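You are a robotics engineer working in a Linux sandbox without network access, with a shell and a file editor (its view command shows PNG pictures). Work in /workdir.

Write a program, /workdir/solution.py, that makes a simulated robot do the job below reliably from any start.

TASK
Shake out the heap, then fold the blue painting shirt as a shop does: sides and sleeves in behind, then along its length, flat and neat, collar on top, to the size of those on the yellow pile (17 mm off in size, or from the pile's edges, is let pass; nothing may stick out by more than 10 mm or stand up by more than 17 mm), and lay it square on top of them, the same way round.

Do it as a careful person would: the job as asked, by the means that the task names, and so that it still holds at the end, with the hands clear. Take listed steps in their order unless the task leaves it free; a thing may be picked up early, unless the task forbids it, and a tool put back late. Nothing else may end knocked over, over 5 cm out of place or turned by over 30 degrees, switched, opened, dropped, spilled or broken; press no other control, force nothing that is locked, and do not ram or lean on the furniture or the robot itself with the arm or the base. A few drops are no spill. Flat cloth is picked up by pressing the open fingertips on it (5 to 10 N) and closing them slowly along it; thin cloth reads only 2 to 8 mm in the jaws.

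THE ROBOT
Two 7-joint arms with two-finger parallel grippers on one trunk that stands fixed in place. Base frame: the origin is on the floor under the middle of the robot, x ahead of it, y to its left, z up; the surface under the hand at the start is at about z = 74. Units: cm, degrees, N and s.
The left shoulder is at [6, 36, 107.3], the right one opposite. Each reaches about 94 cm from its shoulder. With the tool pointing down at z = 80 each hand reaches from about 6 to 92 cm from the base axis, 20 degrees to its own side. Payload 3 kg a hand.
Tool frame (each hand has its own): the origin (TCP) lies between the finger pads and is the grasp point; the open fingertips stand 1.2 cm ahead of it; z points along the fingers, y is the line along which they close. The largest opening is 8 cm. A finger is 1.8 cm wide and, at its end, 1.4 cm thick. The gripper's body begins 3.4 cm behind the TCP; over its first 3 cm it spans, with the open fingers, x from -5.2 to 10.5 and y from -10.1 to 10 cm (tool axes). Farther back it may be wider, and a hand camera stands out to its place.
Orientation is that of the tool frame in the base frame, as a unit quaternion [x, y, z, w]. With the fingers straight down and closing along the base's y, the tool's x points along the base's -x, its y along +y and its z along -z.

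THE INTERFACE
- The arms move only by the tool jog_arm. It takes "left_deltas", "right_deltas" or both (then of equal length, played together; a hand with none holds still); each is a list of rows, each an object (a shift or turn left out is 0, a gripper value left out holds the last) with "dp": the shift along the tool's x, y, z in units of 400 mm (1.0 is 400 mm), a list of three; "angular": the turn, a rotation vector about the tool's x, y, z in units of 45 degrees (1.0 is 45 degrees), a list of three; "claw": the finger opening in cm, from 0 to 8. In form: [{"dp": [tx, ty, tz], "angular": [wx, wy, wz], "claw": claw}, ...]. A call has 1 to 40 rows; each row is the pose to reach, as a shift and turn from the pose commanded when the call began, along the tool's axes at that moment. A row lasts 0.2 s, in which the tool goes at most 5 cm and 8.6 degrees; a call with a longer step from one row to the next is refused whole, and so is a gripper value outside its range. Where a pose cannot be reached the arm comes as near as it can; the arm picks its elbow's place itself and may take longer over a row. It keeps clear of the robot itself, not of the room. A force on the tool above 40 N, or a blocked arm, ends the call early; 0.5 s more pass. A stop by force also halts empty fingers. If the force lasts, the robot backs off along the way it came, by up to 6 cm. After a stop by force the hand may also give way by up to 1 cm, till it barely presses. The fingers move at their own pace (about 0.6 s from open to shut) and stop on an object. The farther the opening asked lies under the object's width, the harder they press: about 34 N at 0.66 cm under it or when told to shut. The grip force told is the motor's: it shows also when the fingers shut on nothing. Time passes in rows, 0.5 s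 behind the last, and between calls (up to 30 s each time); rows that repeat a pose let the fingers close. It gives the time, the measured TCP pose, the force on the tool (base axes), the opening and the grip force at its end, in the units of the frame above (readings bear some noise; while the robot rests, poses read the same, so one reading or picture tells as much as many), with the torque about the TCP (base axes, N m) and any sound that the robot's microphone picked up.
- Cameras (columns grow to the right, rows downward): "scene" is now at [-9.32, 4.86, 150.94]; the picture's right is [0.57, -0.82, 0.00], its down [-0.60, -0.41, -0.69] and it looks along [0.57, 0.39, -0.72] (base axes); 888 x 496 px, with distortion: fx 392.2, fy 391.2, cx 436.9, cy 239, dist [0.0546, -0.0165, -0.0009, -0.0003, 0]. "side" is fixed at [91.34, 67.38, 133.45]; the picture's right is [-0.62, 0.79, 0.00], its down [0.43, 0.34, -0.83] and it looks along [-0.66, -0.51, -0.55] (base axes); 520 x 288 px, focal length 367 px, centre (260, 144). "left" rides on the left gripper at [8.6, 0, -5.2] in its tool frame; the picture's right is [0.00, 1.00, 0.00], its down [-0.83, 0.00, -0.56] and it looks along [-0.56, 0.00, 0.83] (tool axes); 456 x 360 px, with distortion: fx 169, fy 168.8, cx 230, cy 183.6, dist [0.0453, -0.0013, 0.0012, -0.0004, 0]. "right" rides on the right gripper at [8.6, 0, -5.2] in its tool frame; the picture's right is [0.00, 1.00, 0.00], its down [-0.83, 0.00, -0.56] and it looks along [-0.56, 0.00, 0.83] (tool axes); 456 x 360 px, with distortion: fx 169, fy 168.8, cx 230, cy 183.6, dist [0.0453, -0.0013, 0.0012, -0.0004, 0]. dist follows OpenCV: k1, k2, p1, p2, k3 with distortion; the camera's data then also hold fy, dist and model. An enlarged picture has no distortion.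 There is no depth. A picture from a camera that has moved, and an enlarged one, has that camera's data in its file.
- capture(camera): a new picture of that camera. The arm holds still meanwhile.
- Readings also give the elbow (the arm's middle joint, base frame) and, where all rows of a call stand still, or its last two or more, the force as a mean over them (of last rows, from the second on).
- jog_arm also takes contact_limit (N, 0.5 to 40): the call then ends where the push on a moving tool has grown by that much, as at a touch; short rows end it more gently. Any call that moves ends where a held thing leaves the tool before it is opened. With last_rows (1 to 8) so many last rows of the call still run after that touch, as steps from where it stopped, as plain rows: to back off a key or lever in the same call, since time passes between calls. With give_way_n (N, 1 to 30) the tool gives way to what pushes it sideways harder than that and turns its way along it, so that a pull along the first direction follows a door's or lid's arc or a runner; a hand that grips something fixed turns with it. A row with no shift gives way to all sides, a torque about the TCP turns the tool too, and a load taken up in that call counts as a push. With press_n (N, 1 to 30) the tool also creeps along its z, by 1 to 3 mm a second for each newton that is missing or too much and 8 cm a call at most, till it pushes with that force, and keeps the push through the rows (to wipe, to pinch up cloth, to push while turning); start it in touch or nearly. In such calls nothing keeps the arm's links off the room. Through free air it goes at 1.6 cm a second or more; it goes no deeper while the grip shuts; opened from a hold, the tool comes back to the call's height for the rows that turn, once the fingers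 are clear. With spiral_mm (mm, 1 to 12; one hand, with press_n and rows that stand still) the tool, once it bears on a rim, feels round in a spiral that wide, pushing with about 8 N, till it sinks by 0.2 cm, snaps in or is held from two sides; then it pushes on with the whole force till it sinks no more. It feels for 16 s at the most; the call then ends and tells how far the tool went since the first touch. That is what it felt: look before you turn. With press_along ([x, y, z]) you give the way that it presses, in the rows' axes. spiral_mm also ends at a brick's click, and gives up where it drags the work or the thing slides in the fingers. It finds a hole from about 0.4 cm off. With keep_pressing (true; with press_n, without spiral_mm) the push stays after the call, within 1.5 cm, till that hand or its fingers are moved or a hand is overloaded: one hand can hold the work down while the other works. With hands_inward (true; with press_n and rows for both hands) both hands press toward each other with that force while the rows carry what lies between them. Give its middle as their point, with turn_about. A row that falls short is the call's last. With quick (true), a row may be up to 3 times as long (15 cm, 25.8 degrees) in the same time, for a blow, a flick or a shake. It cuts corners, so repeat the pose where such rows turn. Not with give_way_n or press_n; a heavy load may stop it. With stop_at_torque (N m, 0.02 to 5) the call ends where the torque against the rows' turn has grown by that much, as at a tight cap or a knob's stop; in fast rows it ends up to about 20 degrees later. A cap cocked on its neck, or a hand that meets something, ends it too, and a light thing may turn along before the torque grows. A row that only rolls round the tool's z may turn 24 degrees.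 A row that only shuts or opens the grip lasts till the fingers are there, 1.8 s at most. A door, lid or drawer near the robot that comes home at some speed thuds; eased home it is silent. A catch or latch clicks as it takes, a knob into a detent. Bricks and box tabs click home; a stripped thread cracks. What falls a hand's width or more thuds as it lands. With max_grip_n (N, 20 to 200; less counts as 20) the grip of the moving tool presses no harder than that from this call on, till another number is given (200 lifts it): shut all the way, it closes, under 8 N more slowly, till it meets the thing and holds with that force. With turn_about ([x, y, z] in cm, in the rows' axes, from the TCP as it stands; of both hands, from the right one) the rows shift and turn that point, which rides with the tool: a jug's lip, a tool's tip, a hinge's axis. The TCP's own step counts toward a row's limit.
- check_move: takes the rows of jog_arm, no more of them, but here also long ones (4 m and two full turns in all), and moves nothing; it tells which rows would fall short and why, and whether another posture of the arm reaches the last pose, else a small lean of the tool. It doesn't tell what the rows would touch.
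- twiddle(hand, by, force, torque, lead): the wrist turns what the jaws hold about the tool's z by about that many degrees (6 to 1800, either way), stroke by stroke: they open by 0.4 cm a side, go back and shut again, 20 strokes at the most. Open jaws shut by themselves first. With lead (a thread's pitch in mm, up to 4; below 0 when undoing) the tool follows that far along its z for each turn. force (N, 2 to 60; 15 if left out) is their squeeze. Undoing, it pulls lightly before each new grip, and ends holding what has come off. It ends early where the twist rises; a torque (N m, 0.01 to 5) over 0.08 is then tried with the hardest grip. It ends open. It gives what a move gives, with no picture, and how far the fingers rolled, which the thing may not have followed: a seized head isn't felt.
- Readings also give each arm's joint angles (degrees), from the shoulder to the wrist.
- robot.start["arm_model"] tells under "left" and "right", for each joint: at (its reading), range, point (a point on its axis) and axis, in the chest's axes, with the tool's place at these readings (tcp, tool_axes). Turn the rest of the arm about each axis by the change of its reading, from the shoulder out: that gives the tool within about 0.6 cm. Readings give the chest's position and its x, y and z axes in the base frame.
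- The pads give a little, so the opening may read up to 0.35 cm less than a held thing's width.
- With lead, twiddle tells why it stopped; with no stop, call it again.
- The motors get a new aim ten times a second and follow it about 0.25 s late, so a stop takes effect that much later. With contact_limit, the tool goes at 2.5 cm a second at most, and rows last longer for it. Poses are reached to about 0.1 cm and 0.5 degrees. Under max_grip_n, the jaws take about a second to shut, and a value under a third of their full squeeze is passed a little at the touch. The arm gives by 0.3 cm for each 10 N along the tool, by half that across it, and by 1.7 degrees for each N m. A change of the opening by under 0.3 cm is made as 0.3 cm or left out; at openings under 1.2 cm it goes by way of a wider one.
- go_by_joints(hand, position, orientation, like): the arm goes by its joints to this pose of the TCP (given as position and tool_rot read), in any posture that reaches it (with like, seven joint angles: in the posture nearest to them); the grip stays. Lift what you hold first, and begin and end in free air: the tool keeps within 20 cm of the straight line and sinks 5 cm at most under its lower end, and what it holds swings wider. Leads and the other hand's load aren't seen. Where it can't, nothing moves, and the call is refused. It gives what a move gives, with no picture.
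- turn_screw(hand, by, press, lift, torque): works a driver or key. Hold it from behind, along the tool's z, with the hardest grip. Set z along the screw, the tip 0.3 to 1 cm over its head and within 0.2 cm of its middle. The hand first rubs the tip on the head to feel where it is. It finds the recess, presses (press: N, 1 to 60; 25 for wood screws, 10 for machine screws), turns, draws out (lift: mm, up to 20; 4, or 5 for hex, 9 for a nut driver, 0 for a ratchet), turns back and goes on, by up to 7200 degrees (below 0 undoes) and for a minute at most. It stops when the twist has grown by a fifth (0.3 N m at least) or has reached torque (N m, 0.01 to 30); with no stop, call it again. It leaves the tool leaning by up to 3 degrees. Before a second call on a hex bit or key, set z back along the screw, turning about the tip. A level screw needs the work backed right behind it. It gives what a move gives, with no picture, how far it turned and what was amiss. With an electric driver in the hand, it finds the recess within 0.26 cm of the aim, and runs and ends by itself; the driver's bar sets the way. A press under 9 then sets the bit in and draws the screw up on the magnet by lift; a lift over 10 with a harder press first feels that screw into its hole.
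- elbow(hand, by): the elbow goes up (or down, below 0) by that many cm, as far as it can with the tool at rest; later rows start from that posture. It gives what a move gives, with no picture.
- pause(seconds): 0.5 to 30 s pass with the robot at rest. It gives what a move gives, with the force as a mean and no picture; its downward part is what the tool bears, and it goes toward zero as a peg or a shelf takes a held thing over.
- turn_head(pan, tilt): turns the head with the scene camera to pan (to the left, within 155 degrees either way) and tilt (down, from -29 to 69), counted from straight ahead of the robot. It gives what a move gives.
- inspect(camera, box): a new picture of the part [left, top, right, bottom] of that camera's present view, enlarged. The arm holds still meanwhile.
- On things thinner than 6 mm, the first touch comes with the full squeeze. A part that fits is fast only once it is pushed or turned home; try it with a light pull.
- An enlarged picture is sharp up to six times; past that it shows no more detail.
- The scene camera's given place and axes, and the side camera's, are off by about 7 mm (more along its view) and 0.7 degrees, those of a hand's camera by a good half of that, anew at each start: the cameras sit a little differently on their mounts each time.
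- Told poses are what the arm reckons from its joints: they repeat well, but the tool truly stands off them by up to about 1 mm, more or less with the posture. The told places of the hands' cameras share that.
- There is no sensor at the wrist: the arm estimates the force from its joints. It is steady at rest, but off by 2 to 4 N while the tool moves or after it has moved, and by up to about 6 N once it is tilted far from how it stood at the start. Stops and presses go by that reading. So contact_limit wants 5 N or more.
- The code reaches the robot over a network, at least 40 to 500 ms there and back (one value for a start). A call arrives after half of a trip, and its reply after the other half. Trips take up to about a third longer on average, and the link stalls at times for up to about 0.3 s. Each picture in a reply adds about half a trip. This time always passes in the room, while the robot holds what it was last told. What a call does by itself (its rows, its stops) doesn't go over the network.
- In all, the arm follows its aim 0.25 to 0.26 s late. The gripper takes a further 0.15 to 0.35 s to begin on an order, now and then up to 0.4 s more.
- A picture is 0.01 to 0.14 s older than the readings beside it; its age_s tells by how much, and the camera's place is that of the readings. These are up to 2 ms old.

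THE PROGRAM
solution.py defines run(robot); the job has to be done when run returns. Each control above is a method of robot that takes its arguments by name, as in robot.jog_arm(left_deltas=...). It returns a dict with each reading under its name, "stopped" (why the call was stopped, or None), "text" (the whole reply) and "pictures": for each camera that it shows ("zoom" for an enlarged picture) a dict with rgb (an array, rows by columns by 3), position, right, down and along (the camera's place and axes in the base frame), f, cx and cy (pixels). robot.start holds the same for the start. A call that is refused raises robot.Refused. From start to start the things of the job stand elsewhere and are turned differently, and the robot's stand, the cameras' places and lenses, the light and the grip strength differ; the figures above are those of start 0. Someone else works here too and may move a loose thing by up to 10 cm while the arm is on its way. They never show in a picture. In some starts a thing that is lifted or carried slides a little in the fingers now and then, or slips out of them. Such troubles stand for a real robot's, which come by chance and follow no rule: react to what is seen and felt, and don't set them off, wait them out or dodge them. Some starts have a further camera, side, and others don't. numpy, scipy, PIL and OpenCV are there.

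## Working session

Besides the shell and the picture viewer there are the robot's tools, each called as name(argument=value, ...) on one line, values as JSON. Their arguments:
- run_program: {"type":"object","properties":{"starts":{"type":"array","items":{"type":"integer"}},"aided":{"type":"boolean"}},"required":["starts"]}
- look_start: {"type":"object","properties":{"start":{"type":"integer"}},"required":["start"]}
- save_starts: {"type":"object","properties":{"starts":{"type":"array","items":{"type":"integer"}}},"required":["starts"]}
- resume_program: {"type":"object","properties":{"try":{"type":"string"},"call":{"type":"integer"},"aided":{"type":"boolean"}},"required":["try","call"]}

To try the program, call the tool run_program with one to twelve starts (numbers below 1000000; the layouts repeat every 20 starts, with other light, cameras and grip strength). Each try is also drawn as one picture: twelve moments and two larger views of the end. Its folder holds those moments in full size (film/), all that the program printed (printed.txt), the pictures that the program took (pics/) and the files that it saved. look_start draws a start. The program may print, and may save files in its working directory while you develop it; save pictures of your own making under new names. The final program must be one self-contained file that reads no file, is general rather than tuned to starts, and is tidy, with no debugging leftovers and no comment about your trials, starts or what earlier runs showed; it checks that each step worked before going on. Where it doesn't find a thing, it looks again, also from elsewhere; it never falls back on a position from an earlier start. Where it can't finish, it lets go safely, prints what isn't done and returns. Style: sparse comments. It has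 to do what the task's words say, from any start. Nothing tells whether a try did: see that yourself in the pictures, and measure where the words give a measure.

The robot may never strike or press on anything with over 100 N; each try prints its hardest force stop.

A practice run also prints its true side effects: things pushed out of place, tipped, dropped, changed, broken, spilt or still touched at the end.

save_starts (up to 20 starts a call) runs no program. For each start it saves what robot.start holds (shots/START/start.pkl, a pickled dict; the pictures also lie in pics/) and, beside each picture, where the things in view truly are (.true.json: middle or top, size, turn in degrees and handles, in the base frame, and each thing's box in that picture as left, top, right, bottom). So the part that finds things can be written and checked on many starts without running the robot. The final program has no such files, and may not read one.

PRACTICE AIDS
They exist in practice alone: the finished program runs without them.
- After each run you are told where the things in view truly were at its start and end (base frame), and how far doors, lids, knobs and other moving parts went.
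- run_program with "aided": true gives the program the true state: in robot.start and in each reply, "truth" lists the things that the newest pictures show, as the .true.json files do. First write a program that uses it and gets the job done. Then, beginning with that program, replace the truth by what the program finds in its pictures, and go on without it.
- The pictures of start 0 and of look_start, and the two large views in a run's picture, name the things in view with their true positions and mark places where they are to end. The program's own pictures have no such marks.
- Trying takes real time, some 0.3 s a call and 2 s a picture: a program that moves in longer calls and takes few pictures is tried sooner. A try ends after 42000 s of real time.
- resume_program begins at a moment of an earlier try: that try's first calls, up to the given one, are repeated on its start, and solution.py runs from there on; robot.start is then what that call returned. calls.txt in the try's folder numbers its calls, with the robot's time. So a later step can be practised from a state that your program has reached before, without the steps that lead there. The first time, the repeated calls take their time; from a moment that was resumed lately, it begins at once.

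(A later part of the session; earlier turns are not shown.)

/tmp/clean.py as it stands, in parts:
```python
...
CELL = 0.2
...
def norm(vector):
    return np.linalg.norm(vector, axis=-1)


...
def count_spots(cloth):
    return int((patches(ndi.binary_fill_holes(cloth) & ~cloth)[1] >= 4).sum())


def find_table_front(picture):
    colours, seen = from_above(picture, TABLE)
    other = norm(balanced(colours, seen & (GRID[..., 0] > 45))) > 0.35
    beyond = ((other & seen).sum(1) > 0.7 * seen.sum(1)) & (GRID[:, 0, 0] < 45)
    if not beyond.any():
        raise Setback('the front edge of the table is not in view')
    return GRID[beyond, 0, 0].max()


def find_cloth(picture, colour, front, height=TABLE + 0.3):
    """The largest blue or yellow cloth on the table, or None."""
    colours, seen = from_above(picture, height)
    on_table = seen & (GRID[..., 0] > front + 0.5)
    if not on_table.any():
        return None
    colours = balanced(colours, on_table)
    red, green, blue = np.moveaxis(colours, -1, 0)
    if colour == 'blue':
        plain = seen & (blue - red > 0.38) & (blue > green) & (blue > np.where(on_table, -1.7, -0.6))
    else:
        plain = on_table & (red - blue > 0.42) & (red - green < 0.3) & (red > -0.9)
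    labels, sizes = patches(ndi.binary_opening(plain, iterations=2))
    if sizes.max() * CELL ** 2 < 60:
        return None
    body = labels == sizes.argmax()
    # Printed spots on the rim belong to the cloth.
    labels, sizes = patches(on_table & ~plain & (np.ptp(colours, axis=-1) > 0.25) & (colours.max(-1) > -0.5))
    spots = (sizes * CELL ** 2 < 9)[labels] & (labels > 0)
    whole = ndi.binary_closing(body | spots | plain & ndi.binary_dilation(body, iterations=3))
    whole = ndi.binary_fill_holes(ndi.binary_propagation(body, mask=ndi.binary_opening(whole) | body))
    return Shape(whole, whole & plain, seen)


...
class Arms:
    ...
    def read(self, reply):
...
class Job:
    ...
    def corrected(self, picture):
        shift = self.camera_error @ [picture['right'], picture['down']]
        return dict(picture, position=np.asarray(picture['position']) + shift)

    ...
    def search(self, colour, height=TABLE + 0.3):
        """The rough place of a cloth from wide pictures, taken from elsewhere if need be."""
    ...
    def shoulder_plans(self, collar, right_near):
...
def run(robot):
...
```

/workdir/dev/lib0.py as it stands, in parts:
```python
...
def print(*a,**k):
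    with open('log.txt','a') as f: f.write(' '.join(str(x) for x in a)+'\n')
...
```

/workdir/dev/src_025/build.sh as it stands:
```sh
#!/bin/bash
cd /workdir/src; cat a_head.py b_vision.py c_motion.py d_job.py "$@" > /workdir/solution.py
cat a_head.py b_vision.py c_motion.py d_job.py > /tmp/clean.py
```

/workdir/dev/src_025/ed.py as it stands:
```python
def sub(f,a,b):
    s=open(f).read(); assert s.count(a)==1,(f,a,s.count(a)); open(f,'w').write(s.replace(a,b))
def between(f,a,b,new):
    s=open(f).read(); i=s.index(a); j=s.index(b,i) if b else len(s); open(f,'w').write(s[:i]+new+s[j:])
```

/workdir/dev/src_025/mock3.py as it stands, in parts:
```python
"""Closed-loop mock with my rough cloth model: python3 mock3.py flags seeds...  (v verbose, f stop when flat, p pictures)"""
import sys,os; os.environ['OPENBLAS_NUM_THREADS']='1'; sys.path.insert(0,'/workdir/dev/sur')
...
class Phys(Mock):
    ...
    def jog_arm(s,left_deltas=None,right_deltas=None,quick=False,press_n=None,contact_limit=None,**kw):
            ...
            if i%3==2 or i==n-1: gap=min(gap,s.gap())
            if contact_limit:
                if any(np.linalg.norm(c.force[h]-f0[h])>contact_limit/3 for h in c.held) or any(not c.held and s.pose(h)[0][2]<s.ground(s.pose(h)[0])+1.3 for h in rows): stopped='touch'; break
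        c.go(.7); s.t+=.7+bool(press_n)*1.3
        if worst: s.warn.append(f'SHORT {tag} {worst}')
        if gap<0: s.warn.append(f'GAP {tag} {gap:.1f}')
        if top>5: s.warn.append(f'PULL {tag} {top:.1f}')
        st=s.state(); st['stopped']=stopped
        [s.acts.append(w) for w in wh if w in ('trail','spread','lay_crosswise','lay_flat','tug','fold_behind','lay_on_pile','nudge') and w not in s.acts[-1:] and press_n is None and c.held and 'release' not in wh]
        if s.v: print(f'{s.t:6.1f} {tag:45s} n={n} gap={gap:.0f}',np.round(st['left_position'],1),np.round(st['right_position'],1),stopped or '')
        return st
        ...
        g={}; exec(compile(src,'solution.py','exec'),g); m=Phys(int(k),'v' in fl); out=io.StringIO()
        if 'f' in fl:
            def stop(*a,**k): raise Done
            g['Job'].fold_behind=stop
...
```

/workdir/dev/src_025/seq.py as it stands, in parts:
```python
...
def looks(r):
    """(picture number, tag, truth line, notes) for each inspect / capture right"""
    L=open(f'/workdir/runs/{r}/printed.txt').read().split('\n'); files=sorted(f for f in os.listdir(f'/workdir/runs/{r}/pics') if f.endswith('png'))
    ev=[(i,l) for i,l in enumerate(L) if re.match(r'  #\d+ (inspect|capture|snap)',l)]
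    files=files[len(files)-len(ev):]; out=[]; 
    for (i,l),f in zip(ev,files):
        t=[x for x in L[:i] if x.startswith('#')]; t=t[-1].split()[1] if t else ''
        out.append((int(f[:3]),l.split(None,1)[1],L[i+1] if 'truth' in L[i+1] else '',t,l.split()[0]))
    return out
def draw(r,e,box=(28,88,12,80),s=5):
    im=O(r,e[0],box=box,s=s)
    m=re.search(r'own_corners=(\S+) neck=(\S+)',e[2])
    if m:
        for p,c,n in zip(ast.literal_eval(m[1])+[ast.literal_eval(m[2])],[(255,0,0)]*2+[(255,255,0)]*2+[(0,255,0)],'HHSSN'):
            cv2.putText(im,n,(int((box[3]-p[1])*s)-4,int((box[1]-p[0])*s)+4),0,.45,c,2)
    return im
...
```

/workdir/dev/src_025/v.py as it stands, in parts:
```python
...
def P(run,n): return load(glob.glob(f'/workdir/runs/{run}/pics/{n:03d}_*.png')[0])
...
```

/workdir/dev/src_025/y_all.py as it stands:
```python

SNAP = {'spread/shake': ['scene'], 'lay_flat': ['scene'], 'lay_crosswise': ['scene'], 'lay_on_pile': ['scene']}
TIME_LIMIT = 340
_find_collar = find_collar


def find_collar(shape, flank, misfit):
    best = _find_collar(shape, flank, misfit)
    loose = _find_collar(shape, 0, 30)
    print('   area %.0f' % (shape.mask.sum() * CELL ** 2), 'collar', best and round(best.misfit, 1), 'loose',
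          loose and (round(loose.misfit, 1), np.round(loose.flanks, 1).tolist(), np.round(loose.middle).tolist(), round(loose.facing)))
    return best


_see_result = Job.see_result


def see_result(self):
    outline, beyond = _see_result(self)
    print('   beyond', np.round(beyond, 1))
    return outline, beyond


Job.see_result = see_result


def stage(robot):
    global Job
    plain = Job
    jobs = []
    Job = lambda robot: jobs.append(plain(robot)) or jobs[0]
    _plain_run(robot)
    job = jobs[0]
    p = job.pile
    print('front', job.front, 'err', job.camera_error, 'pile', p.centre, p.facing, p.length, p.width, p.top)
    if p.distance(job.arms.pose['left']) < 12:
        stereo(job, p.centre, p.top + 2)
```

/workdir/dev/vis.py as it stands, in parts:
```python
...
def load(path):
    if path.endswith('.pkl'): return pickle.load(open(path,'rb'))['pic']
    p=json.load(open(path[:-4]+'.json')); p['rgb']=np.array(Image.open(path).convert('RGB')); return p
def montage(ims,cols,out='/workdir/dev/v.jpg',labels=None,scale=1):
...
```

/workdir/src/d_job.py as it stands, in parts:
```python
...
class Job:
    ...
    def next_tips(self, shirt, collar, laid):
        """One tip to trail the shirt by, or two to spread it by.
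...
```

```bash
cd /workdir/src; python3 - <<'E'
from ed import *
between('y_all.py','SNAP','_see_result = ',"""SNAP = {'spread/shake': ['scene'], 'lay_by_shoulders/shake': ['scene'], 'lay_on_pile': ['scene']}
TIME_LIMIT = 340
_find_collar = find_collar


def find_collar(shape, misfit):
    best = _find_collar(shape, misfit)
    loose = _find_collar(shape, 30)
    print('   area %.0f' % (shape.mask.sum() * CELL ** 2), 'spots', count_spots(shape.plain), 'collar', best and round(best.misfit, 1), 'loose',
          loose and (round(loose.misfit, 1), bool(loose.face_up), np.round(loose.flanks, 1).tolist(), np.round(loose.middle).tolist(), round(loose.facing)))
    return best


""")
sub('mock3.py',"('trail','spread','lay_crosswise','lay_flat','tug'","('trail','spread','lay_by_shoulders','tug'")
sub('mock3.py',"        if 'f' in fl:\n","""        def face(col):
            c=m.c; k=np.argsort(np.linalg.norm(c.V[c.T].mean(1)-(0,-4),axis=1))[:8]; X=c.x[c.T[k]]
            return bool(np.cross(X[:,1]-X[:,0],X[:,2]-X[:,0])[:,2].sum()>0 and np.linalg.norm(X.mean((0,1))[:2]-col.middle)<8)
        g['Collar'].face_up=property(face)
        if 'f' in fl:
""")
E
./build.sh z_dev.py y_all.py; python3 -m pyflakes /tmp/clean.py 2>/dev/null; awk 'length>120{print FILENAME": "FNR": "length}' /tmp/clean.py; cat /workdir/dev/sur/cloth.py | head -60; cat mock2.py | head -130; nproc
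```

```text
/tmp/clean.py: 729: 121
/tmp/clean.py: 792: 122
/tmp/clean.py: 796: 123
/tmp/clean.py: 949: 124
"""My own rough cloth model, only for testing the program's logic before spending real tries."""
import os; os.environ['OPENBLAS_NUM_THREADS']='1'
import numpy as np, cv2, scipy.sparse as sp
from scipy.spatial import Delaunay
def mesh(h=2.6):
    half=[(0,-1.3),(2.4,-1.0),(4.7,0),(5.6,-1.2),(13.3,-4.6),(24.3,-11.7),(18.5,-19.8),(15,-17.4),(15.5,-43.5),(0,-43.5)]
    poly=np.array(half+[(-x,y) for x,y in half[-2:0:-1]],float); B=[]
    for a,b in zip(poly,np.roll(poly,-1,0)):
        n=max(1,round(np.linalg.norm(b-a)/h)); B+=list(np.linspace(a,b,n+1)[:-1])
    B=np.array(B); P32=poly.astype(np.float32); d=lambda p:cv2.pointPolygonTest(P32,(float(p[0]),float(p[1])),True)
    I=[(x+(j%2)*h/2,y) for j,y in enumerate(np.arange(-43.5,0,h*.87)) for x in np.arange(-12,13)*h]
    V=np.vstack([B,[p for p in I if d(p)>.55*h]]); T=Delaunay(V).simplices
    ar=lambda t:((V[t[1]]-V[t[0]])[0]*(V[t[2]]-V[t[0]])[1]-(V[t[1]]-V[t[0]])[1]*(V[t[2]]-V[t[0]])[0])/2
    T=np.array([t if ar(t)>0 else t[::-1] for t in T if d(V[t].mean(0))>.1 and abs(ar(t))>.1])
    return V,T
class Cloth:
    """Projective dynamics, one ply, no self-contact; cm, s, unit vertex mass."""
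    def __init__(s,h=2.0,bend=1500,dt=.01,front=34.8):
        s.V,s.T=V,T=mesh(h); s.n=n=len(V); s.dt=dt; s.front=front; s.pile=None
        E={}
        for t in T:
            for k in range(3): E.setdefault(tuple(sorted((t[k],t[(k+1)%3]))),[]).append(t[(k+2)%3])
        s.E=np.array(list(E)); s.L=np.linalg.norm(V[s.E[:,0]]-V[s.E[:,1]],axis=1); m=len(s.E)
        s.D=sp.csr_matrix((np.tile([1.,-1],m),(np.repeat(np.arange(m),2),s.E.ravel())),(m,n)); s.DT=s.D.T.tocsr()
        Q=np.zeros((n,n)); cr=lambda a,b:abs(a[0]*b[1]-a[1]*b[0]); cot=lambda a,b:a@b/cr(a,b)
        for (a,b),o in E.items():
            if len(o)<2: continue
            c,d=o; e0,e1,e2,e3,e4=V[b]-V[a],V[c]-V[a],V[d]-V[a],V[c]-V[b],V[d]-V[b]
            c1,c2,c3,c4=cot(e0,e1),cot(e0,e2),cot(-e0,e3),cot(-e0,e4); K=np.array([c3+c4,c1+c2,-c1-c3,-c2-c4])
            Q[np.ix_([a,b,c,d],[a,b,c,d])]+=np.outer(K,K)*3/((cr(e0,e1)+cr(e0,e2))/2)
        s.k=6e5*dt*dt; s.A=np.eye(n)+s.k*(s.DT@s.D).toarray()+dt*dt*bend/(h*h*.87)*Q/3; s.C=sp.csr_matrix(s.A-np.eye(n))
        s.x=np.c_[V,np.zeros(n)]; s.v=np.zeros((n,3)); s.held={}; s.pose={}; s.force={}; s.factor(); s.r=np.zeros((n,3))
    def factor(s):
        s.w=np.zeros(s.n)
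        for ids,_ in s.held.values(): s.w[ids]=4*s.k
        s.Ai=np.linalg.inv(s.A+np.diag(s.w))
    def put(s,x): s.x=np.array(x,float); s.v[:]=0
    def grab(s,k,ids,local,pose): s.held[k]=(np.array(ids),np.array(local,float)); s.pose[k]=pose; s.factor()
    def drop(s,k): s.held.pop(k,None); s.factor()
    def floor(s,x):
        z=np.where(x[:,0]>s.front,74.15,0.)
        edge=(x[:,0]>s.front-1.5)&(x[:,0]<=s.front); z[edge]=74.15-2*(s.front-x[edge,0])**2
        N=np.zeros((s.n,3)); N[:,2]=1; N[edge,0]=-4*(s.front-x[edge,0])
        if s.pile:
            c,ax=s.pile; l=(x[:,:2]-c)@ax.T; o=np.abs(l)-(11.4,9.4); k=o.argmax(1); d=o.max(1); on=d<1.4
            z[on]=78.35-3*np.clip(d[on],0,9); sl=on&(d>0); N[sl,:2]=3*ax[k[sl]]*np.sign(l[sl,k[sl]])[:,None]
        under=(x[:,2]<z-3)&(x[:,2]<72)&(x[:,0]>s.front-1.5); z=np.where(under,x[:,2]+(x[:,0]-s.front+1.5)*20,z); N[under]=(-20,0,1)
        q=np.linalg.norm(N,axis=1); return (x[:,2]-z)/q,N/q[:,None]
    def go(s,t,goal={}):
        n=max(1,round(t/s.dt)); p0=dict(s.pose); dt=s.dt; x=s.x
        s.idle=0 if s.held else getattr(s,'idle',0)+t
        if s.idle>.5+t: s.v[:]=0; return
        for j in range(n):
            f=(j+1)/n; G=np.zeros((s.n,3))
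            for k,(ids,l) in s.held.items():
                a=p0[k][0]+l@p0[k][1].T; g=goal.get(k,p0[k]); G[ids]=a+(g[0]+l@g[1].T-a)*f
            y=x+dt*s.v*(1-2.5*dt); y[:,2]-=981*dt*dt; gap,N=s.floor(x); c=np.nonzero((gap<1.2)&(s.w==0))[0]; N=N[c]; gap=np.maximum(gap[c],-.1)
            base=y+s.w[:,None]*G; z=x+dt*s.v; r=s.r[c]
            for it in range(10):
                d=s.D@z; b=base+s.k*(s.DT@(d*(s.L/np.sqrt((d*d).sum(1)+1e-12))[:,None]))
import sys, pickle, numpy as np, cv2, os, inspect as insp
from scipy.spatial.transform import Rotation as Rot
sys.path.insert(0,'/workdir/dev')
from kin import Arm
from vis import project
from piles import P as PILES
def U(a): return np.array([np.cos(np.radians(a)),np.sin(np.radians(a))])
def H(v): return np.degrees(np.arctan2(v[1],v[0]))
NECK=[(-5.6,1.2),(-4.7,0),(-3.3,.7),(-1.5,1.15),(1.5,1.15),(3.3,.7),(4.7,0),(5.6,1.2)]
FLAT=[(-15.5,43.5),(-15,18),(-17.5,18),(-16,6),(-13.3,4.6)]+NECK+[(13.3,4.6),(16,6),(17.5,18),(15,18),(15.5,43.5)]
ONCE=[(-15.5,43.5),(-19,25),(-14.5,17.2),(-18.5,19.8),(-24.3,11.7),(-13.3,4.6)]+NECK+[(13.3,4.6),(24.3,11.7)]
AFOLD=[(-15.5,43.5),(-15,18),(-17.5,18),(-16,6),(-13.3,4.6)]+NECK+[(9.2,2.8),(9.2,43.5)]
STRIP=[(-9.2,43.5),(-9.2,2.8)]+NECK+[(9.2,2.8),(9.2,43.5)]
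PACK=[(-8.6,22.3),(-9.2,1)]+NECK+[(9.2,1),(8.6,22.3)]
def place(shape,neck,facing):
    s=np.array(shape,float); return np.array(neck)+s[:,:1]*U(facing-90)-s[:,1:]*U(facing)
SPOTS=[(-6,14),(-2,14),(2,14),(6,14),(6,18),(-3,20),(1,19),(4,25),(-4,27)]
def seg(p,q,n=7): return np.linspace(p,q,n)
class Mock:
    class Refused(Exception): pass
    def __init__(s,k,wrong=False,mirror=False,verbose=False):
        s.start=pickle.load(open(f'/workdir/shots/{k}/start.pkl','rb')); s.t=0; s.k=k; s.v=verbose
        s.arm={h:Arm(h,s.start) for h in ('left','right')}; s.w={'left':8,'right':8}
        s.poly=np.array([(46,30),(50,45),(60,48),(66,40),(60,28)],float); s.spots=[]; s.wrong=wrong; s.mirror=mirror; s.checks=0
        s.err=np.array([.3,-.25,0]); s.warn=[]; s.mingap={}
    def where(s):
        return [f.function for f in insp.stack() if f.filename.endswith('solution.py')]
    def state(s,pics={}):
        d={'stopped':None,'text':'','time_s':round(s.t,1),'pictures':pics}
        for h,a in s.arm.items():
            x,R,P,A=a.fk(a.q)
            d.update({h+'_position':x.tolist(),h+'_tool_rot':Rot.from_matrix(R).as_quat().tolist(),h+'_contact_force':[0,0,0],h+'_grip_width':s.w[h],h+'_finger_force':0,h+'_joint angles':np.degrees(a.q).round(1).tolist(),h+'_elbow':P[3].tolist()})
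        return d
    def gap(s):
        pts=[];rad=[]
        for a in s.arm.values():
            x,R,P,A=a.fk(a.q); z=R[:,2]; F=x-21*z; W=F+(P[5]-F)-A[5]*((P[5]-F)@A[5]); E=P[3]-A[3]*((P[3]-P[1])@A[3])
            parts=[(seg(P[1],E),7),(seg(E,W),6.5),(seg(W,F,3),5.5),(seg(F-5*z,x-12*z),5),(seg(x-6.5*z-R[:,1]*7,x-6.5*z+R[:,1]*7),3.2),(seg(x-6*z,x-6*z+R[:,0]*8.5,3),2)]
            pts.append(np.vstack([p for p,_ in parts])); rad.append(np.concatenate([[r]*len(p) for p,r in parts]))
        return (np.linalg.norm(pts[0][:,None]-pts[1][None],axis=2)-rad[0][:,None]-rad[1][None]).min()
    def play(s,rows,quick=False,long=False):
        n=len(next(iter(rows.values()))); assert 1<=n<=40 and all(len(r)==n for r in rows.values()),n
        o={h:s.arm[h].fk(s.arm[h].q)[:2] for h in rows}; last={h:(np.zeros(3),Rot.identity()) for h in rows}; worst={}; gap=99
        for i in range(n):
            for h,r in rows.items():
                a=s.arm[h]; dp=np.array(r[i].get('dp',[0,0,0]))*40; dr=Rot.from_rotvec(np.array(r[i].get('angular',[0,0,0]))*np.pi/4)
                m=3 if quick else 1
                if not long: assert np.linalg.norm(dp-last[h][0])<=5*m and np.degrees((last[h][1].inv()*dr).magnitude())<=8.6*m,(h,i,dp,last[h][0])
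                last[h]=(dp,dr); tgt=(o[h][0]+o[h][1]@dp,Rot.from_matrix(o[h][1])*dr)
                a.q,e,an=a.path(*tgt,2) if long else a.ik(*tgt,it=25)
                if e>.3 or an>1.5: worst[h]=max(worst.get(h,(0,)),(round(float(e),1),round(float(an),1),i,np.degrees(a.q).round().tolist()))
                if 'claw' in r[i] and not long: assert 0<=r[i]['claw']<=8; s.w[h]=max(r[i]['claw'],.4)
            gap=min(gap,s.gap())
        return n,worst,gap
    def jog_arm(s,left_deltas=None,right_deltas=None,quick=False,**kw):
        rows={h:r for h,r in (('left',left_deltas),('right',right_deltas)) if r}; was=dict(s.w)
        before={h:np.array(s.state()[h+'_position'][:2]) for h in s.arm}
        if 'feel_height' in s.where() and 'contact_limit' in kw: rows={'left':rows['left'][:19]}
        n,worst,gap=s.play(rows,quick); wh=s.where(); tag='/'.join(w for w in wh[::-1] if w not in('run','work','jog','move'))
        if worst: s.warn.append(f'SHORT {tag} {worst}')
        if gap<2: s.warn.append(f'GAP {tag} {gap:.1f}')
        s.t+=(.45 if 'press_n' in kw else .2)*n+.7+('press_n' in kw)*1.3
        st=s.state(); L,R=np.array(st['left_position'][:2]),np.array(st['right_position'][:2])
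        if s.v: print(f'{s.t:6.1f} {tag:45s} n={n} gap={gap:.0f}',np.round(st['left_position'],1),np.round(st['right_position'],1))
        if 'trail' in wh and st['left_position'][2]<80: s.poly=np.array([L+(3,-2),L+(-3,2),(40,36),(43,26),(52,32)]); s.spots=[]
        if any(was[h]<1 and s.w[h]>1 for h in s.w):
            L,R=before['left'],before['right']
            if 'lay_diagonal' in wh:
                a=H(L-R); f=a-38.6-90; s.poly=place(ONCE,(0,0),f); s.poly+=R-2*U(a)-s.poly[-1]
                if s.mirror: d=(s.poly-(L+R)/2)@U(a); s.poly=s.poly-2*d[:,None]*U(a); s.mirror=False
            elif 'turn_round' in wh or ('lay_flat' in wh and 'tug' not in wh):
                f=H(L-R)-90; s.neck=((L+R)/2+4.9*U(f),f); s.set(FLAT,'lay_flat' in wh); s.wrong=False
            elif 'tug' in wh: s.neck=(L+2.7*U(s.neck[1]),s.neck[1]); s.set(FLAT,True)
            elif 'fold_behind' in wh:
                f=H(L-R); first=not hasattr(s,'first'); s.first=1
                s.neck=(L+3.7*U(f)+(7.5 if first else -7.5)*U(f+90),f); s.set(AFOLD if first else STRIP,True)
            elif 'lay_on_pile' in wh:
                f=H(L-R)-90; s.neck=((L+R)/2+20.3*U(f),f); s.poly=place(PACK,*s.neck); s.spots=[]; s.z=79.2
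        return st
    z=74.3
    def set(s,shape,spots):
        s.poly=place(shape,*s.neck); s.poly[:,0]=np.maximum(s.poly[:,0],34.2); s.spots=place(SPOTS,*s.neck) if spots else []
    def check_move(s,left_deltas=None,right_deltas=None):
        rows={h:r for h,r in (('left',left_deltas),('right',right_deltas)) if r}; q={h:a.q.copy() for h,a in s.arm.items()}
        n,worst,gap=s.play(rows,long=True); s.checks+=1
        for h in q: s.arm[h].q=q[h]
        if worst or gap<-3: s.warn.append(f'check {s.where()[2]} {worst} gap {gap:.1f}')
        return {'text':'short' if worst or gap<-3 else 'every row is in reach'}
    def turn_head(s,**k): s.t+=1; return s.state()
    def go_by_joints(s,hand,position,orientation,like=None):
        a=s.arm[hand]; a.q,e,an=a.ik(np.array(position),Rot.from_quat(orientation),np.radians(like),it=60); s.t+=2.5; s.warn.append('untwist '+hand); return s.state()
    def shot(s,camera,box=None):
        p=dict(s.start['pictures'][camera]); p={k:(np.array(v,float) if k in('position','right','down','along') else v) for k,v in p.items()}; true=p
        if camera in s.arm:
            x,R,_,_=s.arm[camera].fk(s.arm[camera].q)
            p.update(position=x+R@[8.6,0,-5.2],right=R@[0,1,0],down=R@[-.8275,0,-.5615],along=R@[-.5615,0,.8275])
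            if box:
                m=456/(box[2]-box[0]); p.pop('dist'); p.pop('fy'); p.update(f=169*m,cx=(230-box[0])*m,cy=(183.6-box[1])*m)
            true=dict(p,position=p['position']+s.err[0]*p['right']+s.err[1]*p['down'])
        im=np.full_like(p['rgb'],160)
        def fill(pts,z,c): 
            pts=np.array(pts,float); pts=np.vstack([np.linspace(a,b,8) for a,b in zip(pts,np.roll(pts,-1,0))])
            if pts.shape[1]==2: pts=np.c_[pts,np.full(len(pts),z)]
            cv2.fillPoly(im,[(project(true,pts)*16).astype(np.int32)],c,cv2.LINE_AA,4)
        ring=np.array([U(a) for a in range(0,360,45)])
        if camera in s.arm: fill([(34.5,-20),(34.5,95),(25,95),(25,-20)],74,(150,100,50))
        t=PILES[s.k]; f=t['yaw']+90; n=np.array(t['centre'][:2])+11.15*U(f)
        fill(place(PACK,n,f),76.2,(220,180,60))
        for q in place(SPOTS[:7],n,f): fill(q+ring*.9,78.2,(230,230,230))
        if 'take_shoulders' in s.where():
            st=s.state(); L,R=np.array(st['left_position']),np.array(st['right_position']); v=(L-R)/np.linalg.norm(L-R)
            fill([L+3*v,R-3*v,R-3*v-[0,0,40],L+3*v-[0,0,40]],0,(25,60,120))
            if not s.wrong:
                for u,d in SPOTS: fill([(L+R)/2+(u+a)*v-[0,0,d-4+b] for a,b in ring],0,(150,150,60))
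        else:
            fill(s.poly,s.z,(75,125,195))
            for q in s.spots: fill(q+ring*.8,s.z,(230,220,100))
        p['rgb']=im; s.t+=.3; s.last=im
        return p
    def capture(s,camera): return s.state({camera:s.shot(camera)})
    def inspect(s,camera,box): return s.state({'zoom':s.shot(camera,box)})
if __name__=='__main__':
    g={}; exec(compile(open('/workdir/solution.py').read(),'solution.py','exec'),g)
    os.makedirs('/tmp/mock',exist_ok=True); os.chdir('/tmp/mock')
    for k in sys.argv[2:]:
        m=Mock(int(k),'w' in sys.argv[1],'m' in sys.argv[1],'v' in sys.argv[1]); print('== start',k); g['run'](m)
        print('   time',round(m.t),'checks',m.checks); [print('   ',w[:230]) for w in [w for w in m.warn if "g" in sys.argv[1] or not w.startswith("GAP")][:12]]
2
```

```bash
cd /workdir/src; cat ../dev/vis.py; cat ../dev/piles.py; head -c 3000 ../runs/025_start14/printed.txt
```

```text
import numpy as np, cv2, pickle, json
from PIL import Image
def project(pic, P):
    d = np.asarray(P,float)-np.asarray(pic['position'])
    z = d@np.asarray(pic['along']); zz=np.maximum(z,1e-3)
    x = d@np.asarray(pic['right'])/zz; y = d@np.asarray(pic['down'])/zz
    if 'dist' in pic:
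        k1,k2,p1,p2,k3 = pic['dist']; r2=np.minimum(x*x+y*y,6)
        g=1+k1*r2+k2*r2**2+k3*r2**3
        x,y = x*g+2*p1*x*y+p2*(r2+2*x*x), y*g+p1*(r2+2*y*y)+2*p2*x*y
    u=pic['f']*x+pic['cx']; v=pic.get('fy',pic['f'])*y+pic['cy']
    return np.stack([np.where(z>0,u,-9),np.where(z>0,v,-9)],-1)
def ortho(pic,z=74,x0=15,x1=100,y0=-30,y1=110,s=8,grid=True):
    X,Y=np.meshgrid(x1-np.arange((x1-x0)*s)/s,y1-np.arange((y1-y0)*s)/s,indexing='ij')
    uv=project(pic,np.stack([X,Y,np.full_like(X,z)],-1)).astype(np.float32)
    im=cv2.remap(np.ascontiguousarray(pic['rgb']),uv[...,0],uv[...,1],cv2.INTER_CUBIC)
    if grid:
        for x in range(-(-x0//10)*10,x1,10):
            for y in range(-(-y0//10)*10,y1,10):
                cv2.drawMarker(im,(int((y1-y)*s),int((x1-x)*s)),(255,0,0),cv2.MARKER_CROSS,7,1)
            cv2.putText(im,str(x),(2,int((x1-x)*s)+4),0,.4,(255,0,0))
        for y in range(-(-y0//10)*10,y1,10): cv2.putText(im,str(y),(int((y1-y)*s)-8,12),0,.4,(255,0,0))
    return im
def load(path):
    if path.endswith('.pkl'): return pickle.load(open(path,'rb'))['pic']
    p=json.load(open(path[:-4]+'.json')); p['rgb']=np.array(Image.open(path).convert('RGB')); return p
def montage(ims,cols,out='/workdir/dev/v.jpg',labels=None,scale=1):
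    ims=[cv2.resize(np.ascontiguousarray(i),None,fx=scale,fy=scale,interpolation=cv2.INTER_AREA) if scale!=1 else np.ascontiguousarray(i).copy() for i in ims]
    w=max(i.shape[1] for i in ims);h=max(i.shape[0] for i in ims)
    M=np.zeros((h*((len(ims)+cols-1)//cols),w*cols,3),np.uint8)
    for k,i in enumerate(ims):
        if labels: cv2.putText(i,str(labels[k]),(4,i.shape[0]-6),0,.5,(0,0,0),3);cv2.putText(i,str(labels[k]),(4,i.shape[0]-6),0,.5,(255,255,0),1)
        M[k//cols*h:k//cols*h+i.shape[0],k%cols*w:k%cols*w+i.shape[1]]=i
    Image.fromarray(M).save(out,quality=88)
import json,glob,numpy as np,cv2
from PIL import Image
P={}
for k in range(20):
    best={}
    for f in glob.glob(f'/workdir/shots/{k}/pics/*.true.json'):
        T=json.load(open(f)); T=T if isinstance(T,list) else T.get('things',T)
        for t in T:
            if 'yellow painting' in t['name']: best[round(t['centre'][2])]=t
    P[k]=best[max(best)]
def corners(t,grow=0):
    a=np.radians(t['yaw']); u=np.array([np.cos(a),np.sin(a)]); v=np.array([-u[1],u[0]]); c=np.array(t['centre'][:2])
    return np.array([c+u*i*(t['size'][0]/2+grow)+v*j*(t['size'][1]/2+grow) for i,j in ((1,1),(1,-1),(-1,-1),(-1,1))])
if __name__=='__main__':
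    s=8; im=np.full((90*s,120*s,3),255,np.uint8)
    f=lambda p:np.c_[(90-np.array(p)[...,1].ravel())*s,(110-np.array(p)[...,0].ravel())*s].astype(np.int32)
    for x in range(30,110,10): cv2.line(im,tuple(f([x,90])[0]),tuple(f([x,-30])[0]),(220,220,220)); cv2.putText(im,str(x),tuple(f([x,89])[0]),0,.4,(0,0,0))
    for y in range(-20,90,10): cv2.line(im,tuple(f([20,y])[0]),tuple(f([110,y])[0]),(220,220,220)); cv2.putText(im,str(y),tuple(f([107,y])[0]),0,.4,(0,0,0))
    cv2.line(im,tuple(f([34,90])[0]),tuple(f([34,-30])[0]),(0,0,0))
    for r in (80,86,92): cv2.circle(im,tuple(f([6,-36])[0]),r*s,(0,150,0))
    for k,t in P.items():
        print(k,t['centre'],t['size'],t['yaw']+90); C=corners(t); cv2.polylines(im,[f(C)],True,(200,120,0)); cv2.putText(im,str(k),tuple(f(C[np.argmax(C[:,1])])[0]),0,.4,(255,0,0))
    Image.fromarray(im).save('v.jpg')
#1 t=1.1 r=3 turn_head | l [34.6,42.2,106.6] w8.00 F[0,0,0] q[-10,-8,68] | r [40.9,3.4,108.2] w8.00 F[0,0,0] q[5,0,62] 
#2 t=6.0 r=16 survey/look | l [47.2,42.0,112.7] w8.00 F[0,-1,0] q[-39,-32,59] | r [57.0,-23.1,101.7] w8.00 F[-2,0,-2] q[-12,0,53] 
#3 t=7.7 r=23 survey/look | l [50.5,42.0,114.3] w8.00 F[1,0,-2] q[-46,-38,58] | r [60.1,-28.1,99.9] w8.00 F[-1,0,-2] q[-15,2,52] 
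  #4 inspect left survey/look
     truth corners=[[47.0,39.5,74.3],[58.0,28.9,74.9],[67.4,37.6,75.1],[52.6,49.1,74.8]] own_corners=[[63.7,38.6,74.2],[58.2,37.9,74.1],[53.0,47.9,74.1],[62.6,30.2,74.1]] neck=[48.0,40.4,74.4] top_z=83.8
#5 t=12.4 r=37 survey/look | l [60.0,42.1,114.3] w8.00 F[0,0,0] q[-46,1,84] | r [60.0,-28.0,100.0] w8.00 F[-3,-1,-2] q[-15,2,52] 
#6 t=14.6 r=44 survey/look | l [63.4,42.0,114.2] w8.00 F[1,0,0] q[-51,13,100] | r [60.0,-28.0,100.0] w8.00 F[-2,0,-2] q[-15,1,52] 
  #7 inspect left survey/look
     truth corners=[[47.0,39.5,74.3],[58.0,28.9,74.9],[67.4,37.6,75.1],[52.6,49.1,74.8]] own_corners=[[63.7,38.6,74.2],[58.2,37.9,74.1],[53.0,47.9,74.1],[62.6,30.2,74.1]] neck=[48.0,40.4,74.4] top_z=83.8
  #8 capture left survey/see_pile/search
     truth corners=[[47.0,39.5,74.3],[58.0,28.9,74.9],[67.4,37.6,75.1],[52.6,49.1,74.8]] own_corners=[[63.7,38.6,74.2],[58.2,37.9,74.1],[53.0,47.9,74.1],[62.6,30.2,74.1]] neck=[48.0,40.4,74.4] top_z=83.8
#9 t=18.6 r=60 survey/see_pile/look | l [68.1,3.9,102.3] w8.00 F[1,0,0] q[-34,31,101] | r [60.0,-28.0,100.0] w8.00 F[-3,1,0] q[-15,1,51] 
  #10 inspect left survey/see_pile/look
     truth corners=[[47.0,39.5,74.3],[58.0,28.9,74.9],[67.4,37.6,75.1],[52.6,49.1,74.8]] own_corners=[[63.7,38.6,74.2],[58.2,37.9,74.1],[53.0,47.9,74.1],[62.6,30.2,74.1]] neck=[48.0,40.4,74.4] top_z=83.8
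#11 t=20.6 r=67 survey/see_pile/feel_height | l [62.1,2.4,85.3] w3.00 F[2,-1,-2] q[-37,33,48] | r [60.0,-28.0,100.0] w8.00 F[-1,0,0] q[-15,1,51] 
#12 t=25.6 r=83 survey/see_pile/feel_height | l [62.1,2.3,79.2] w2.99 F[2,-2,1] q[-34,37,43] | r [60.0,-28.0,100.0] w8.00 F[-2,1,1] q[-15,1,51] stopped in row 22 (left hand): the force on the tool changed by as much as was asked; the commanded pose now lies on the row's line, as far along as the tool got
#13 t=29.9 r=101 see_shirt/look | l [66.5,41.9,114.2] w7.99 F[1,1,1] q[-52,19,104] | r [60.0,-28.1,100.0] w8.00 F[-2,1,0] q[-15,1,51] 
  #14 inspect left see_shirt/look
     truth corners=[[47.0,39.5,74.3],[58.0,28.9,74.9],[67.4,37.6,75.1],[52.6,49.1,74.8]] own_corners=[[63.7,38.6,74.2],[58.2,37.9,74.1],[53.0,47.9,74.1],[62.6,30.2,74.1]] neck=[48.0,40.4,74.4] top_z=83.8
   area 306 collar None loose (np.float64(14.2), [3.9, 7.2], [47.0, 38.0], -172)
#16 t=33.8 r=164 shake_out/trail/descend | l [64.5,31.0,77.2] w3.48 F[2,0,0] q[-41,49,39] | r [60.0,-28.1,100.0] w8.00 F[-2,-1,-1] q[-15,1,51] 
#17 t=41.2 r=479 shake_out/trail/pinch | l [64.3,31.3,75.9] w0.43 F[1,-2,9] q[-39,50,38] | r [60.0,-28.1,100.0] w8.00 F[-2,-1,-1] q[-15,1,51] 
#18 t=45.5 r=608 shake_out/trail | l [57.3,72.0,130.7] w0.37 F[2,0,0] 
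```

```bash
cd /workdir/src; cat > pol.py <<'E'
"""What the policy would do on saved looks: python3 pol.py run[:p,p..] ..."""
from seq import *
import pickle
g={}; exec(open('/tmp/clean.py').read(),g)
def job_of(r):
    k=int(r.split('start')[1])%20
    class Rb: start=pickle.load(open(f'/workdir/shots/{k}/start.pkl','rb'))
    j=g['Job'](Rb); E=looks(r); pic=lambda n:{k:(np.array(v) if isinstance(v,list) else v) for k,v in P(r,n).items()}
    s=[e for e in E if e[1].endswith('survey/look')]
    turned,straight=pic(s[0][0]),pic(s[1][0])
    heaps=[g['find_cloth'](p,'blue',g['find_table_front'](straight),76) for p in (turned,straight)]
    err=(heaps[0].centre-heaps[1].centre)/2
    j.camera_error=np.linalg.solve(np.array([straight['right'],straight['down']])[:,:2].T,err)
    j.front=g['find_table_front'](j.corrected(straight))
    e=[e for e in E if 'see_pile/look' in e[1]][0]
    j.pile=g['Pile'](g['find_cloth'](j.corrected(pic(e[0])),'yellow',j.front,76.2),78.2)
    return j,E,lambda n:j.corrected(pic(n))
if __name__=='__main__':
    ims=[];lab=[]
    for a in sys.argv[1:]:
        r,*ps=a.split(':'); j,E,pic=job_of(r); last=None
        L=open(f'/workdir/runs/{r}/printed.txt').read().split('\n')
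        for e in E:
            if not re.search('inspect.*see_shirt',e[1]) or re.search('fold|measure',e[1]): continue
            if ps and str(e[0]) not in ps[0].split(','): continue
            i=[n for n,l in enumerate(L) if l.startswith('  '+e[4]+' ')][0]
            prev=[l for l in L[:i] if 'release' in l]; laid=None
            if prev and re.search('spread|diagonal',prev[-1]):
                m=re.findall(r'[lr] (\[\S+\]) w',prev[-1]); l,rr=[np.array(ast.literal_eval(x))[:2] for x in m]; laid=(rr,l,1)
            sh=g['find_cloth'](pic(e[0]),'blue',j.front); c=g['find_collar'](sh,7); pl=j.shoulder_plans(c)
            tips=list(c.grips) if pl else j.next_tips(sh,c,laid)
            im=draw(r,e); f=lambda p:(int((80-p[1])*5),int((88-p[0])*5))
            for p,n in zip(tips,'RL' if len(tips)==2 else 'L'):
                cv2.circle(im,f(p),6,(255,0,255),2); cv2.putText(im,n,(f(p)[0]+7,f(p)[1]),0,.5,(255,0,255),2)
            if c: cv2.arrowedLine(im,f(c.middle),f(c.middle+5*g['unit'](c.facing)),(0,255,255) if c.face_up else (0,0,0),2)
            ims.append(im); lab.append(f"{r[-7:]} p{e[0]} {'SH' if pl else len(tips)} laid={bool(laid)} {c and round(c.misfit,1)}")
    montage(ims,6,labels=lab)
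E
python3 pol.py 025_start12 025_start14 025_start15 025_start17
```

```text
(no output)
```

View /workdir/dev/v.jpg

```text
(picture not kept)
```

```bash
cd /workdir/src; python3 pol.py 024_start0 024_start1 024_start6 024_start13 023_start0 023_start1 023_start2 023_start4 2>&1 | tail -5
```

```text
(no output)
```

View /workdir/dev/v.jpg

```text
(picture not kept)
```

```bash
cd /workdir/src; (timeout 550 python3 mock3.py fpw 0 1 2 3 4 5 > /tmp/ma.txt 2>&1 &) ; timeout 550 python3 mock3.py fpw 6 7 8 12 16 18 > /tmp/mb.txt 2>&1; sleep 20; cat /tmp/ma.txt /tmp/mb.txt | cut -c1-600
```

```text
== seed 0 time 448 |0 lNone |1 lNone |2 l[8,-9] trail |3 l[-14,-44] r[11,-4] spread |4 l[-15,-43] trail |5 l[4,-1] r[-15,-44] spread |6 l[4,-1] trail |7 lNone r[5,-2] |8 lNone r[6,-2] |9 l[-4,-17] trail |10 l[-13,-43] trail |11 l[22,-11] r[-13,-43] spread |12 l[23,-11] trail |13 lNone r[23,-12] |14 l[-22,-11] r[22,-12] spread |15 l[-15,-38] r[23,-12] spread |16 l[-11,-4] r[11,-4] lay_by_shoulders |17 l[0,-2] tug |18
    a pinch caught nothing. / a pinch caught nothing. / a pinch caught nothing. / a pinch caught nothing. / a pinch caught nothing. / flat / 
== seed 1 time 537 |0 l[-23,-12] trail |1 l[23,-12] r[-23,-12] spread |2 l[-7,-43] trail |3 l[1,-6] r[-5,-44] spread |4 l[4,-4] trail |5 lNone r[9,-6] |6 l[-7,-42] r[3,-5] spread |7 l[14,-44] r[9,-6] spread |8 l[-14,-44] trail |9 l[22,-11] r[-14,-43] spread |10 l[23,-12] trail |11 l[-15,-44] r[23,-12] spread |12 l[-22,-11] trail |13 l[14,-44] r[-22,-12] spread |14 l[22,-11] trail |15 l[23,-12] trail |16 l[-15,-40] r[23,-12] spread |17 l[-11,-4] r[11,-4] lay_by_shoulders |18 l[0,-2] tug |19
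    a pinch caught nothing. / flat / 
== seed 2 time 160 |0 l[9,-15] trail |1 l[-14,-44] r[19,-17] spread |2 l[-11,-4] r[11,-5] lay_by_shoulders |3 l[-11,-4] r[11,-4] lay_by_shoulders |4 l[0,-2] tug |5
    flat / 
== seed 3 time 357 |0 l[12,-43] trail |1 l[-4,-1] r[12,-42] spread |2 l[-22,-11] r[8,-42] spread |3 l[22,-11] trail |4 l[-15,-41] r[23,-12] spread |5 l[-11,-4] r[11,-4] lay_by_shoulders |6 l[0,-1] tug |7 l[-13,-7] r[14,-44] spread |8 l[22,-11] trail |9 l[-13,-43] r[22,-11] spread |10 l[-11,-4] r[11,-4] lay_by_shoulders |11 lNone |12 l[0,-2] tug |13
    a pinch caught nothing. / flat / 
== seed 4 time 240 |0 l[2,-12] trail |1 l[-15,-41] r[2,-12] spread |2 l[15,-41] trail |3 l[-22,-11] r[15,-42] spread |4 l[22,-11] trail |5 l[-10,-43] r[23,-12] spread |6 l[-11,-4] r[11,-4] lay_by_shoulders |7 l[0,-2] tug |8
    flat / 
== seed 5 time 276 |0 l[-23,-12] trail |1 l[20,-19] trail |2 l[-23,-12] r[23,-12] spread |3 l[13,-42] trail |4 lNone rNone |5 l[-22,-12] r[13,-42] spread |6 l[22,-11] trail |7 l[-15,-40] r[23,-12] spread |8 l[-11,-4] r[11,-4] lay_by_shoulders |9 l[0,-2] tug |10
    a pinch caught nothing. / flat / 
times [448, 537, 160, 357, 240, 276] mean 336.3333333333333
== seed 6 time 302 |0 l[-12,-10] trail |1 l[14,-27] trail |2 l[-22,-11] r[14,-28] spread |3 l[-13,-43] trail |4 l[20,-10] r[-13,-42] spread |5 l[20,-9] trail |6 l[-15,-44] r[19,-8] spread |7 lNone r[14,-10] |8 l[-10,-4] r[14,-10] lay_by_shoulders |9 lNone r[15,-9] |10 l[0,-2] tug |11
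    a pinch caught nothing. / a pinch caught nothing. / flat / 
== seed 7 time 254 |0 l[1,-32] trail |1 l[-22,-11] r[-13,-43] spread |2 l[21,-15] trail |3 lNone |4 l[17,-13] trail |5 l[-23,-13] r[17,-8] spread |6 l[-14,-44] r[22,-11] spread |7 l[-11,-4] r[11,-4] lay_by_shoulders |8 l[0,-2] tug |9
    a pinch caught nothing. / flat / 
== seed 8 time 383 |0 l[15,-38] trail |1 l[-16,-9] r[15,-38] spread |2 l[-15,-42] trail |3 l[5,-1] r[-14,-44] spread |4 l[4,-1] trail |5 l[-14,-44] r[6,-2] spread |6 l[14,-44] r[4,-1] spread |7 l[-22,-11] trail |8 l[15,-44] r[-22,-12] spread |9 l[22,-11] trail |10 l[-14,-44] r[21,-10] spread |11 l[-11,-4] r[11,-4] lay_by_shoulders |12 l[0,-2] tug |13
    flat / 
== seed 12 time 409 |0 l[-14,-24] trail |1 l[22,-11] r[-15,-26] spread |2 l[14,-44] r[-14,-30] spread |3 l[5,-1] trail |4 l[-14,-44] r[5,-1] spread |5 lNone r[4,-1] |6 l[13,-42] r[4,-2] spread |7 l[-23,-13] trail |8 l[14,-44] r[-23,-12] spread |9 l[22,-13] trail |10 l[-22,-11] r[24,-13] spread |11 l[-14,-44] r[23,-12] spread |12 l[-11,-4] r[11,-4] lay_by_shoulders |13 l[0,-1] tug |14
    a pinch caught nothing. / flat / 
== seed 16 time 466 |0 l[22,-11] trail |1 l[-14,-44] r[23,-12] spread |2 lNone r[11,-4] |3 l[-11,-4] rNone |4 l[0,-12] trail |5 l[0,-12] trail |6 l[-15,-41] r[-2,-5] spread |7 l[16,-44] trail |8 l[-17,-7] r[14,-44] spread |9 l[22,-11] trail |10 l[-14,-44] r[23,-12] spread |11 l[-13,-43] trail |12 l[22,-11] r[-14,-42] spread |13 l[19,-10] trail |14 l[-15,-39] r[20,-10] spread |15 l[-11,-4] r[11,-4] lay_by_shoulders |16 l[0,-1] tug |17
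    a pinch caught nothing. / a pinch caught nothing. / flat / 
== seed 18 time 283 |0 l[-15,-31] trail |1 l[14,-5] r[-15,-31] spread |2 l[14,-44] trail |3 l[-18,-8] r[13,-42] spread |4 l[22,-11] trail |5 l[-22,-11] r[23,-12] spread |6 l[-15,-38] r[23,-13] spread |7 l[-11,-4] r[11,-4] lay_by_shoulders |8 lNone |9 l[0,-2] tug |10
    a pinch caught nothing. / flat / 
times [302, 254, 383, 409, 466, 283] mean 349.5
```

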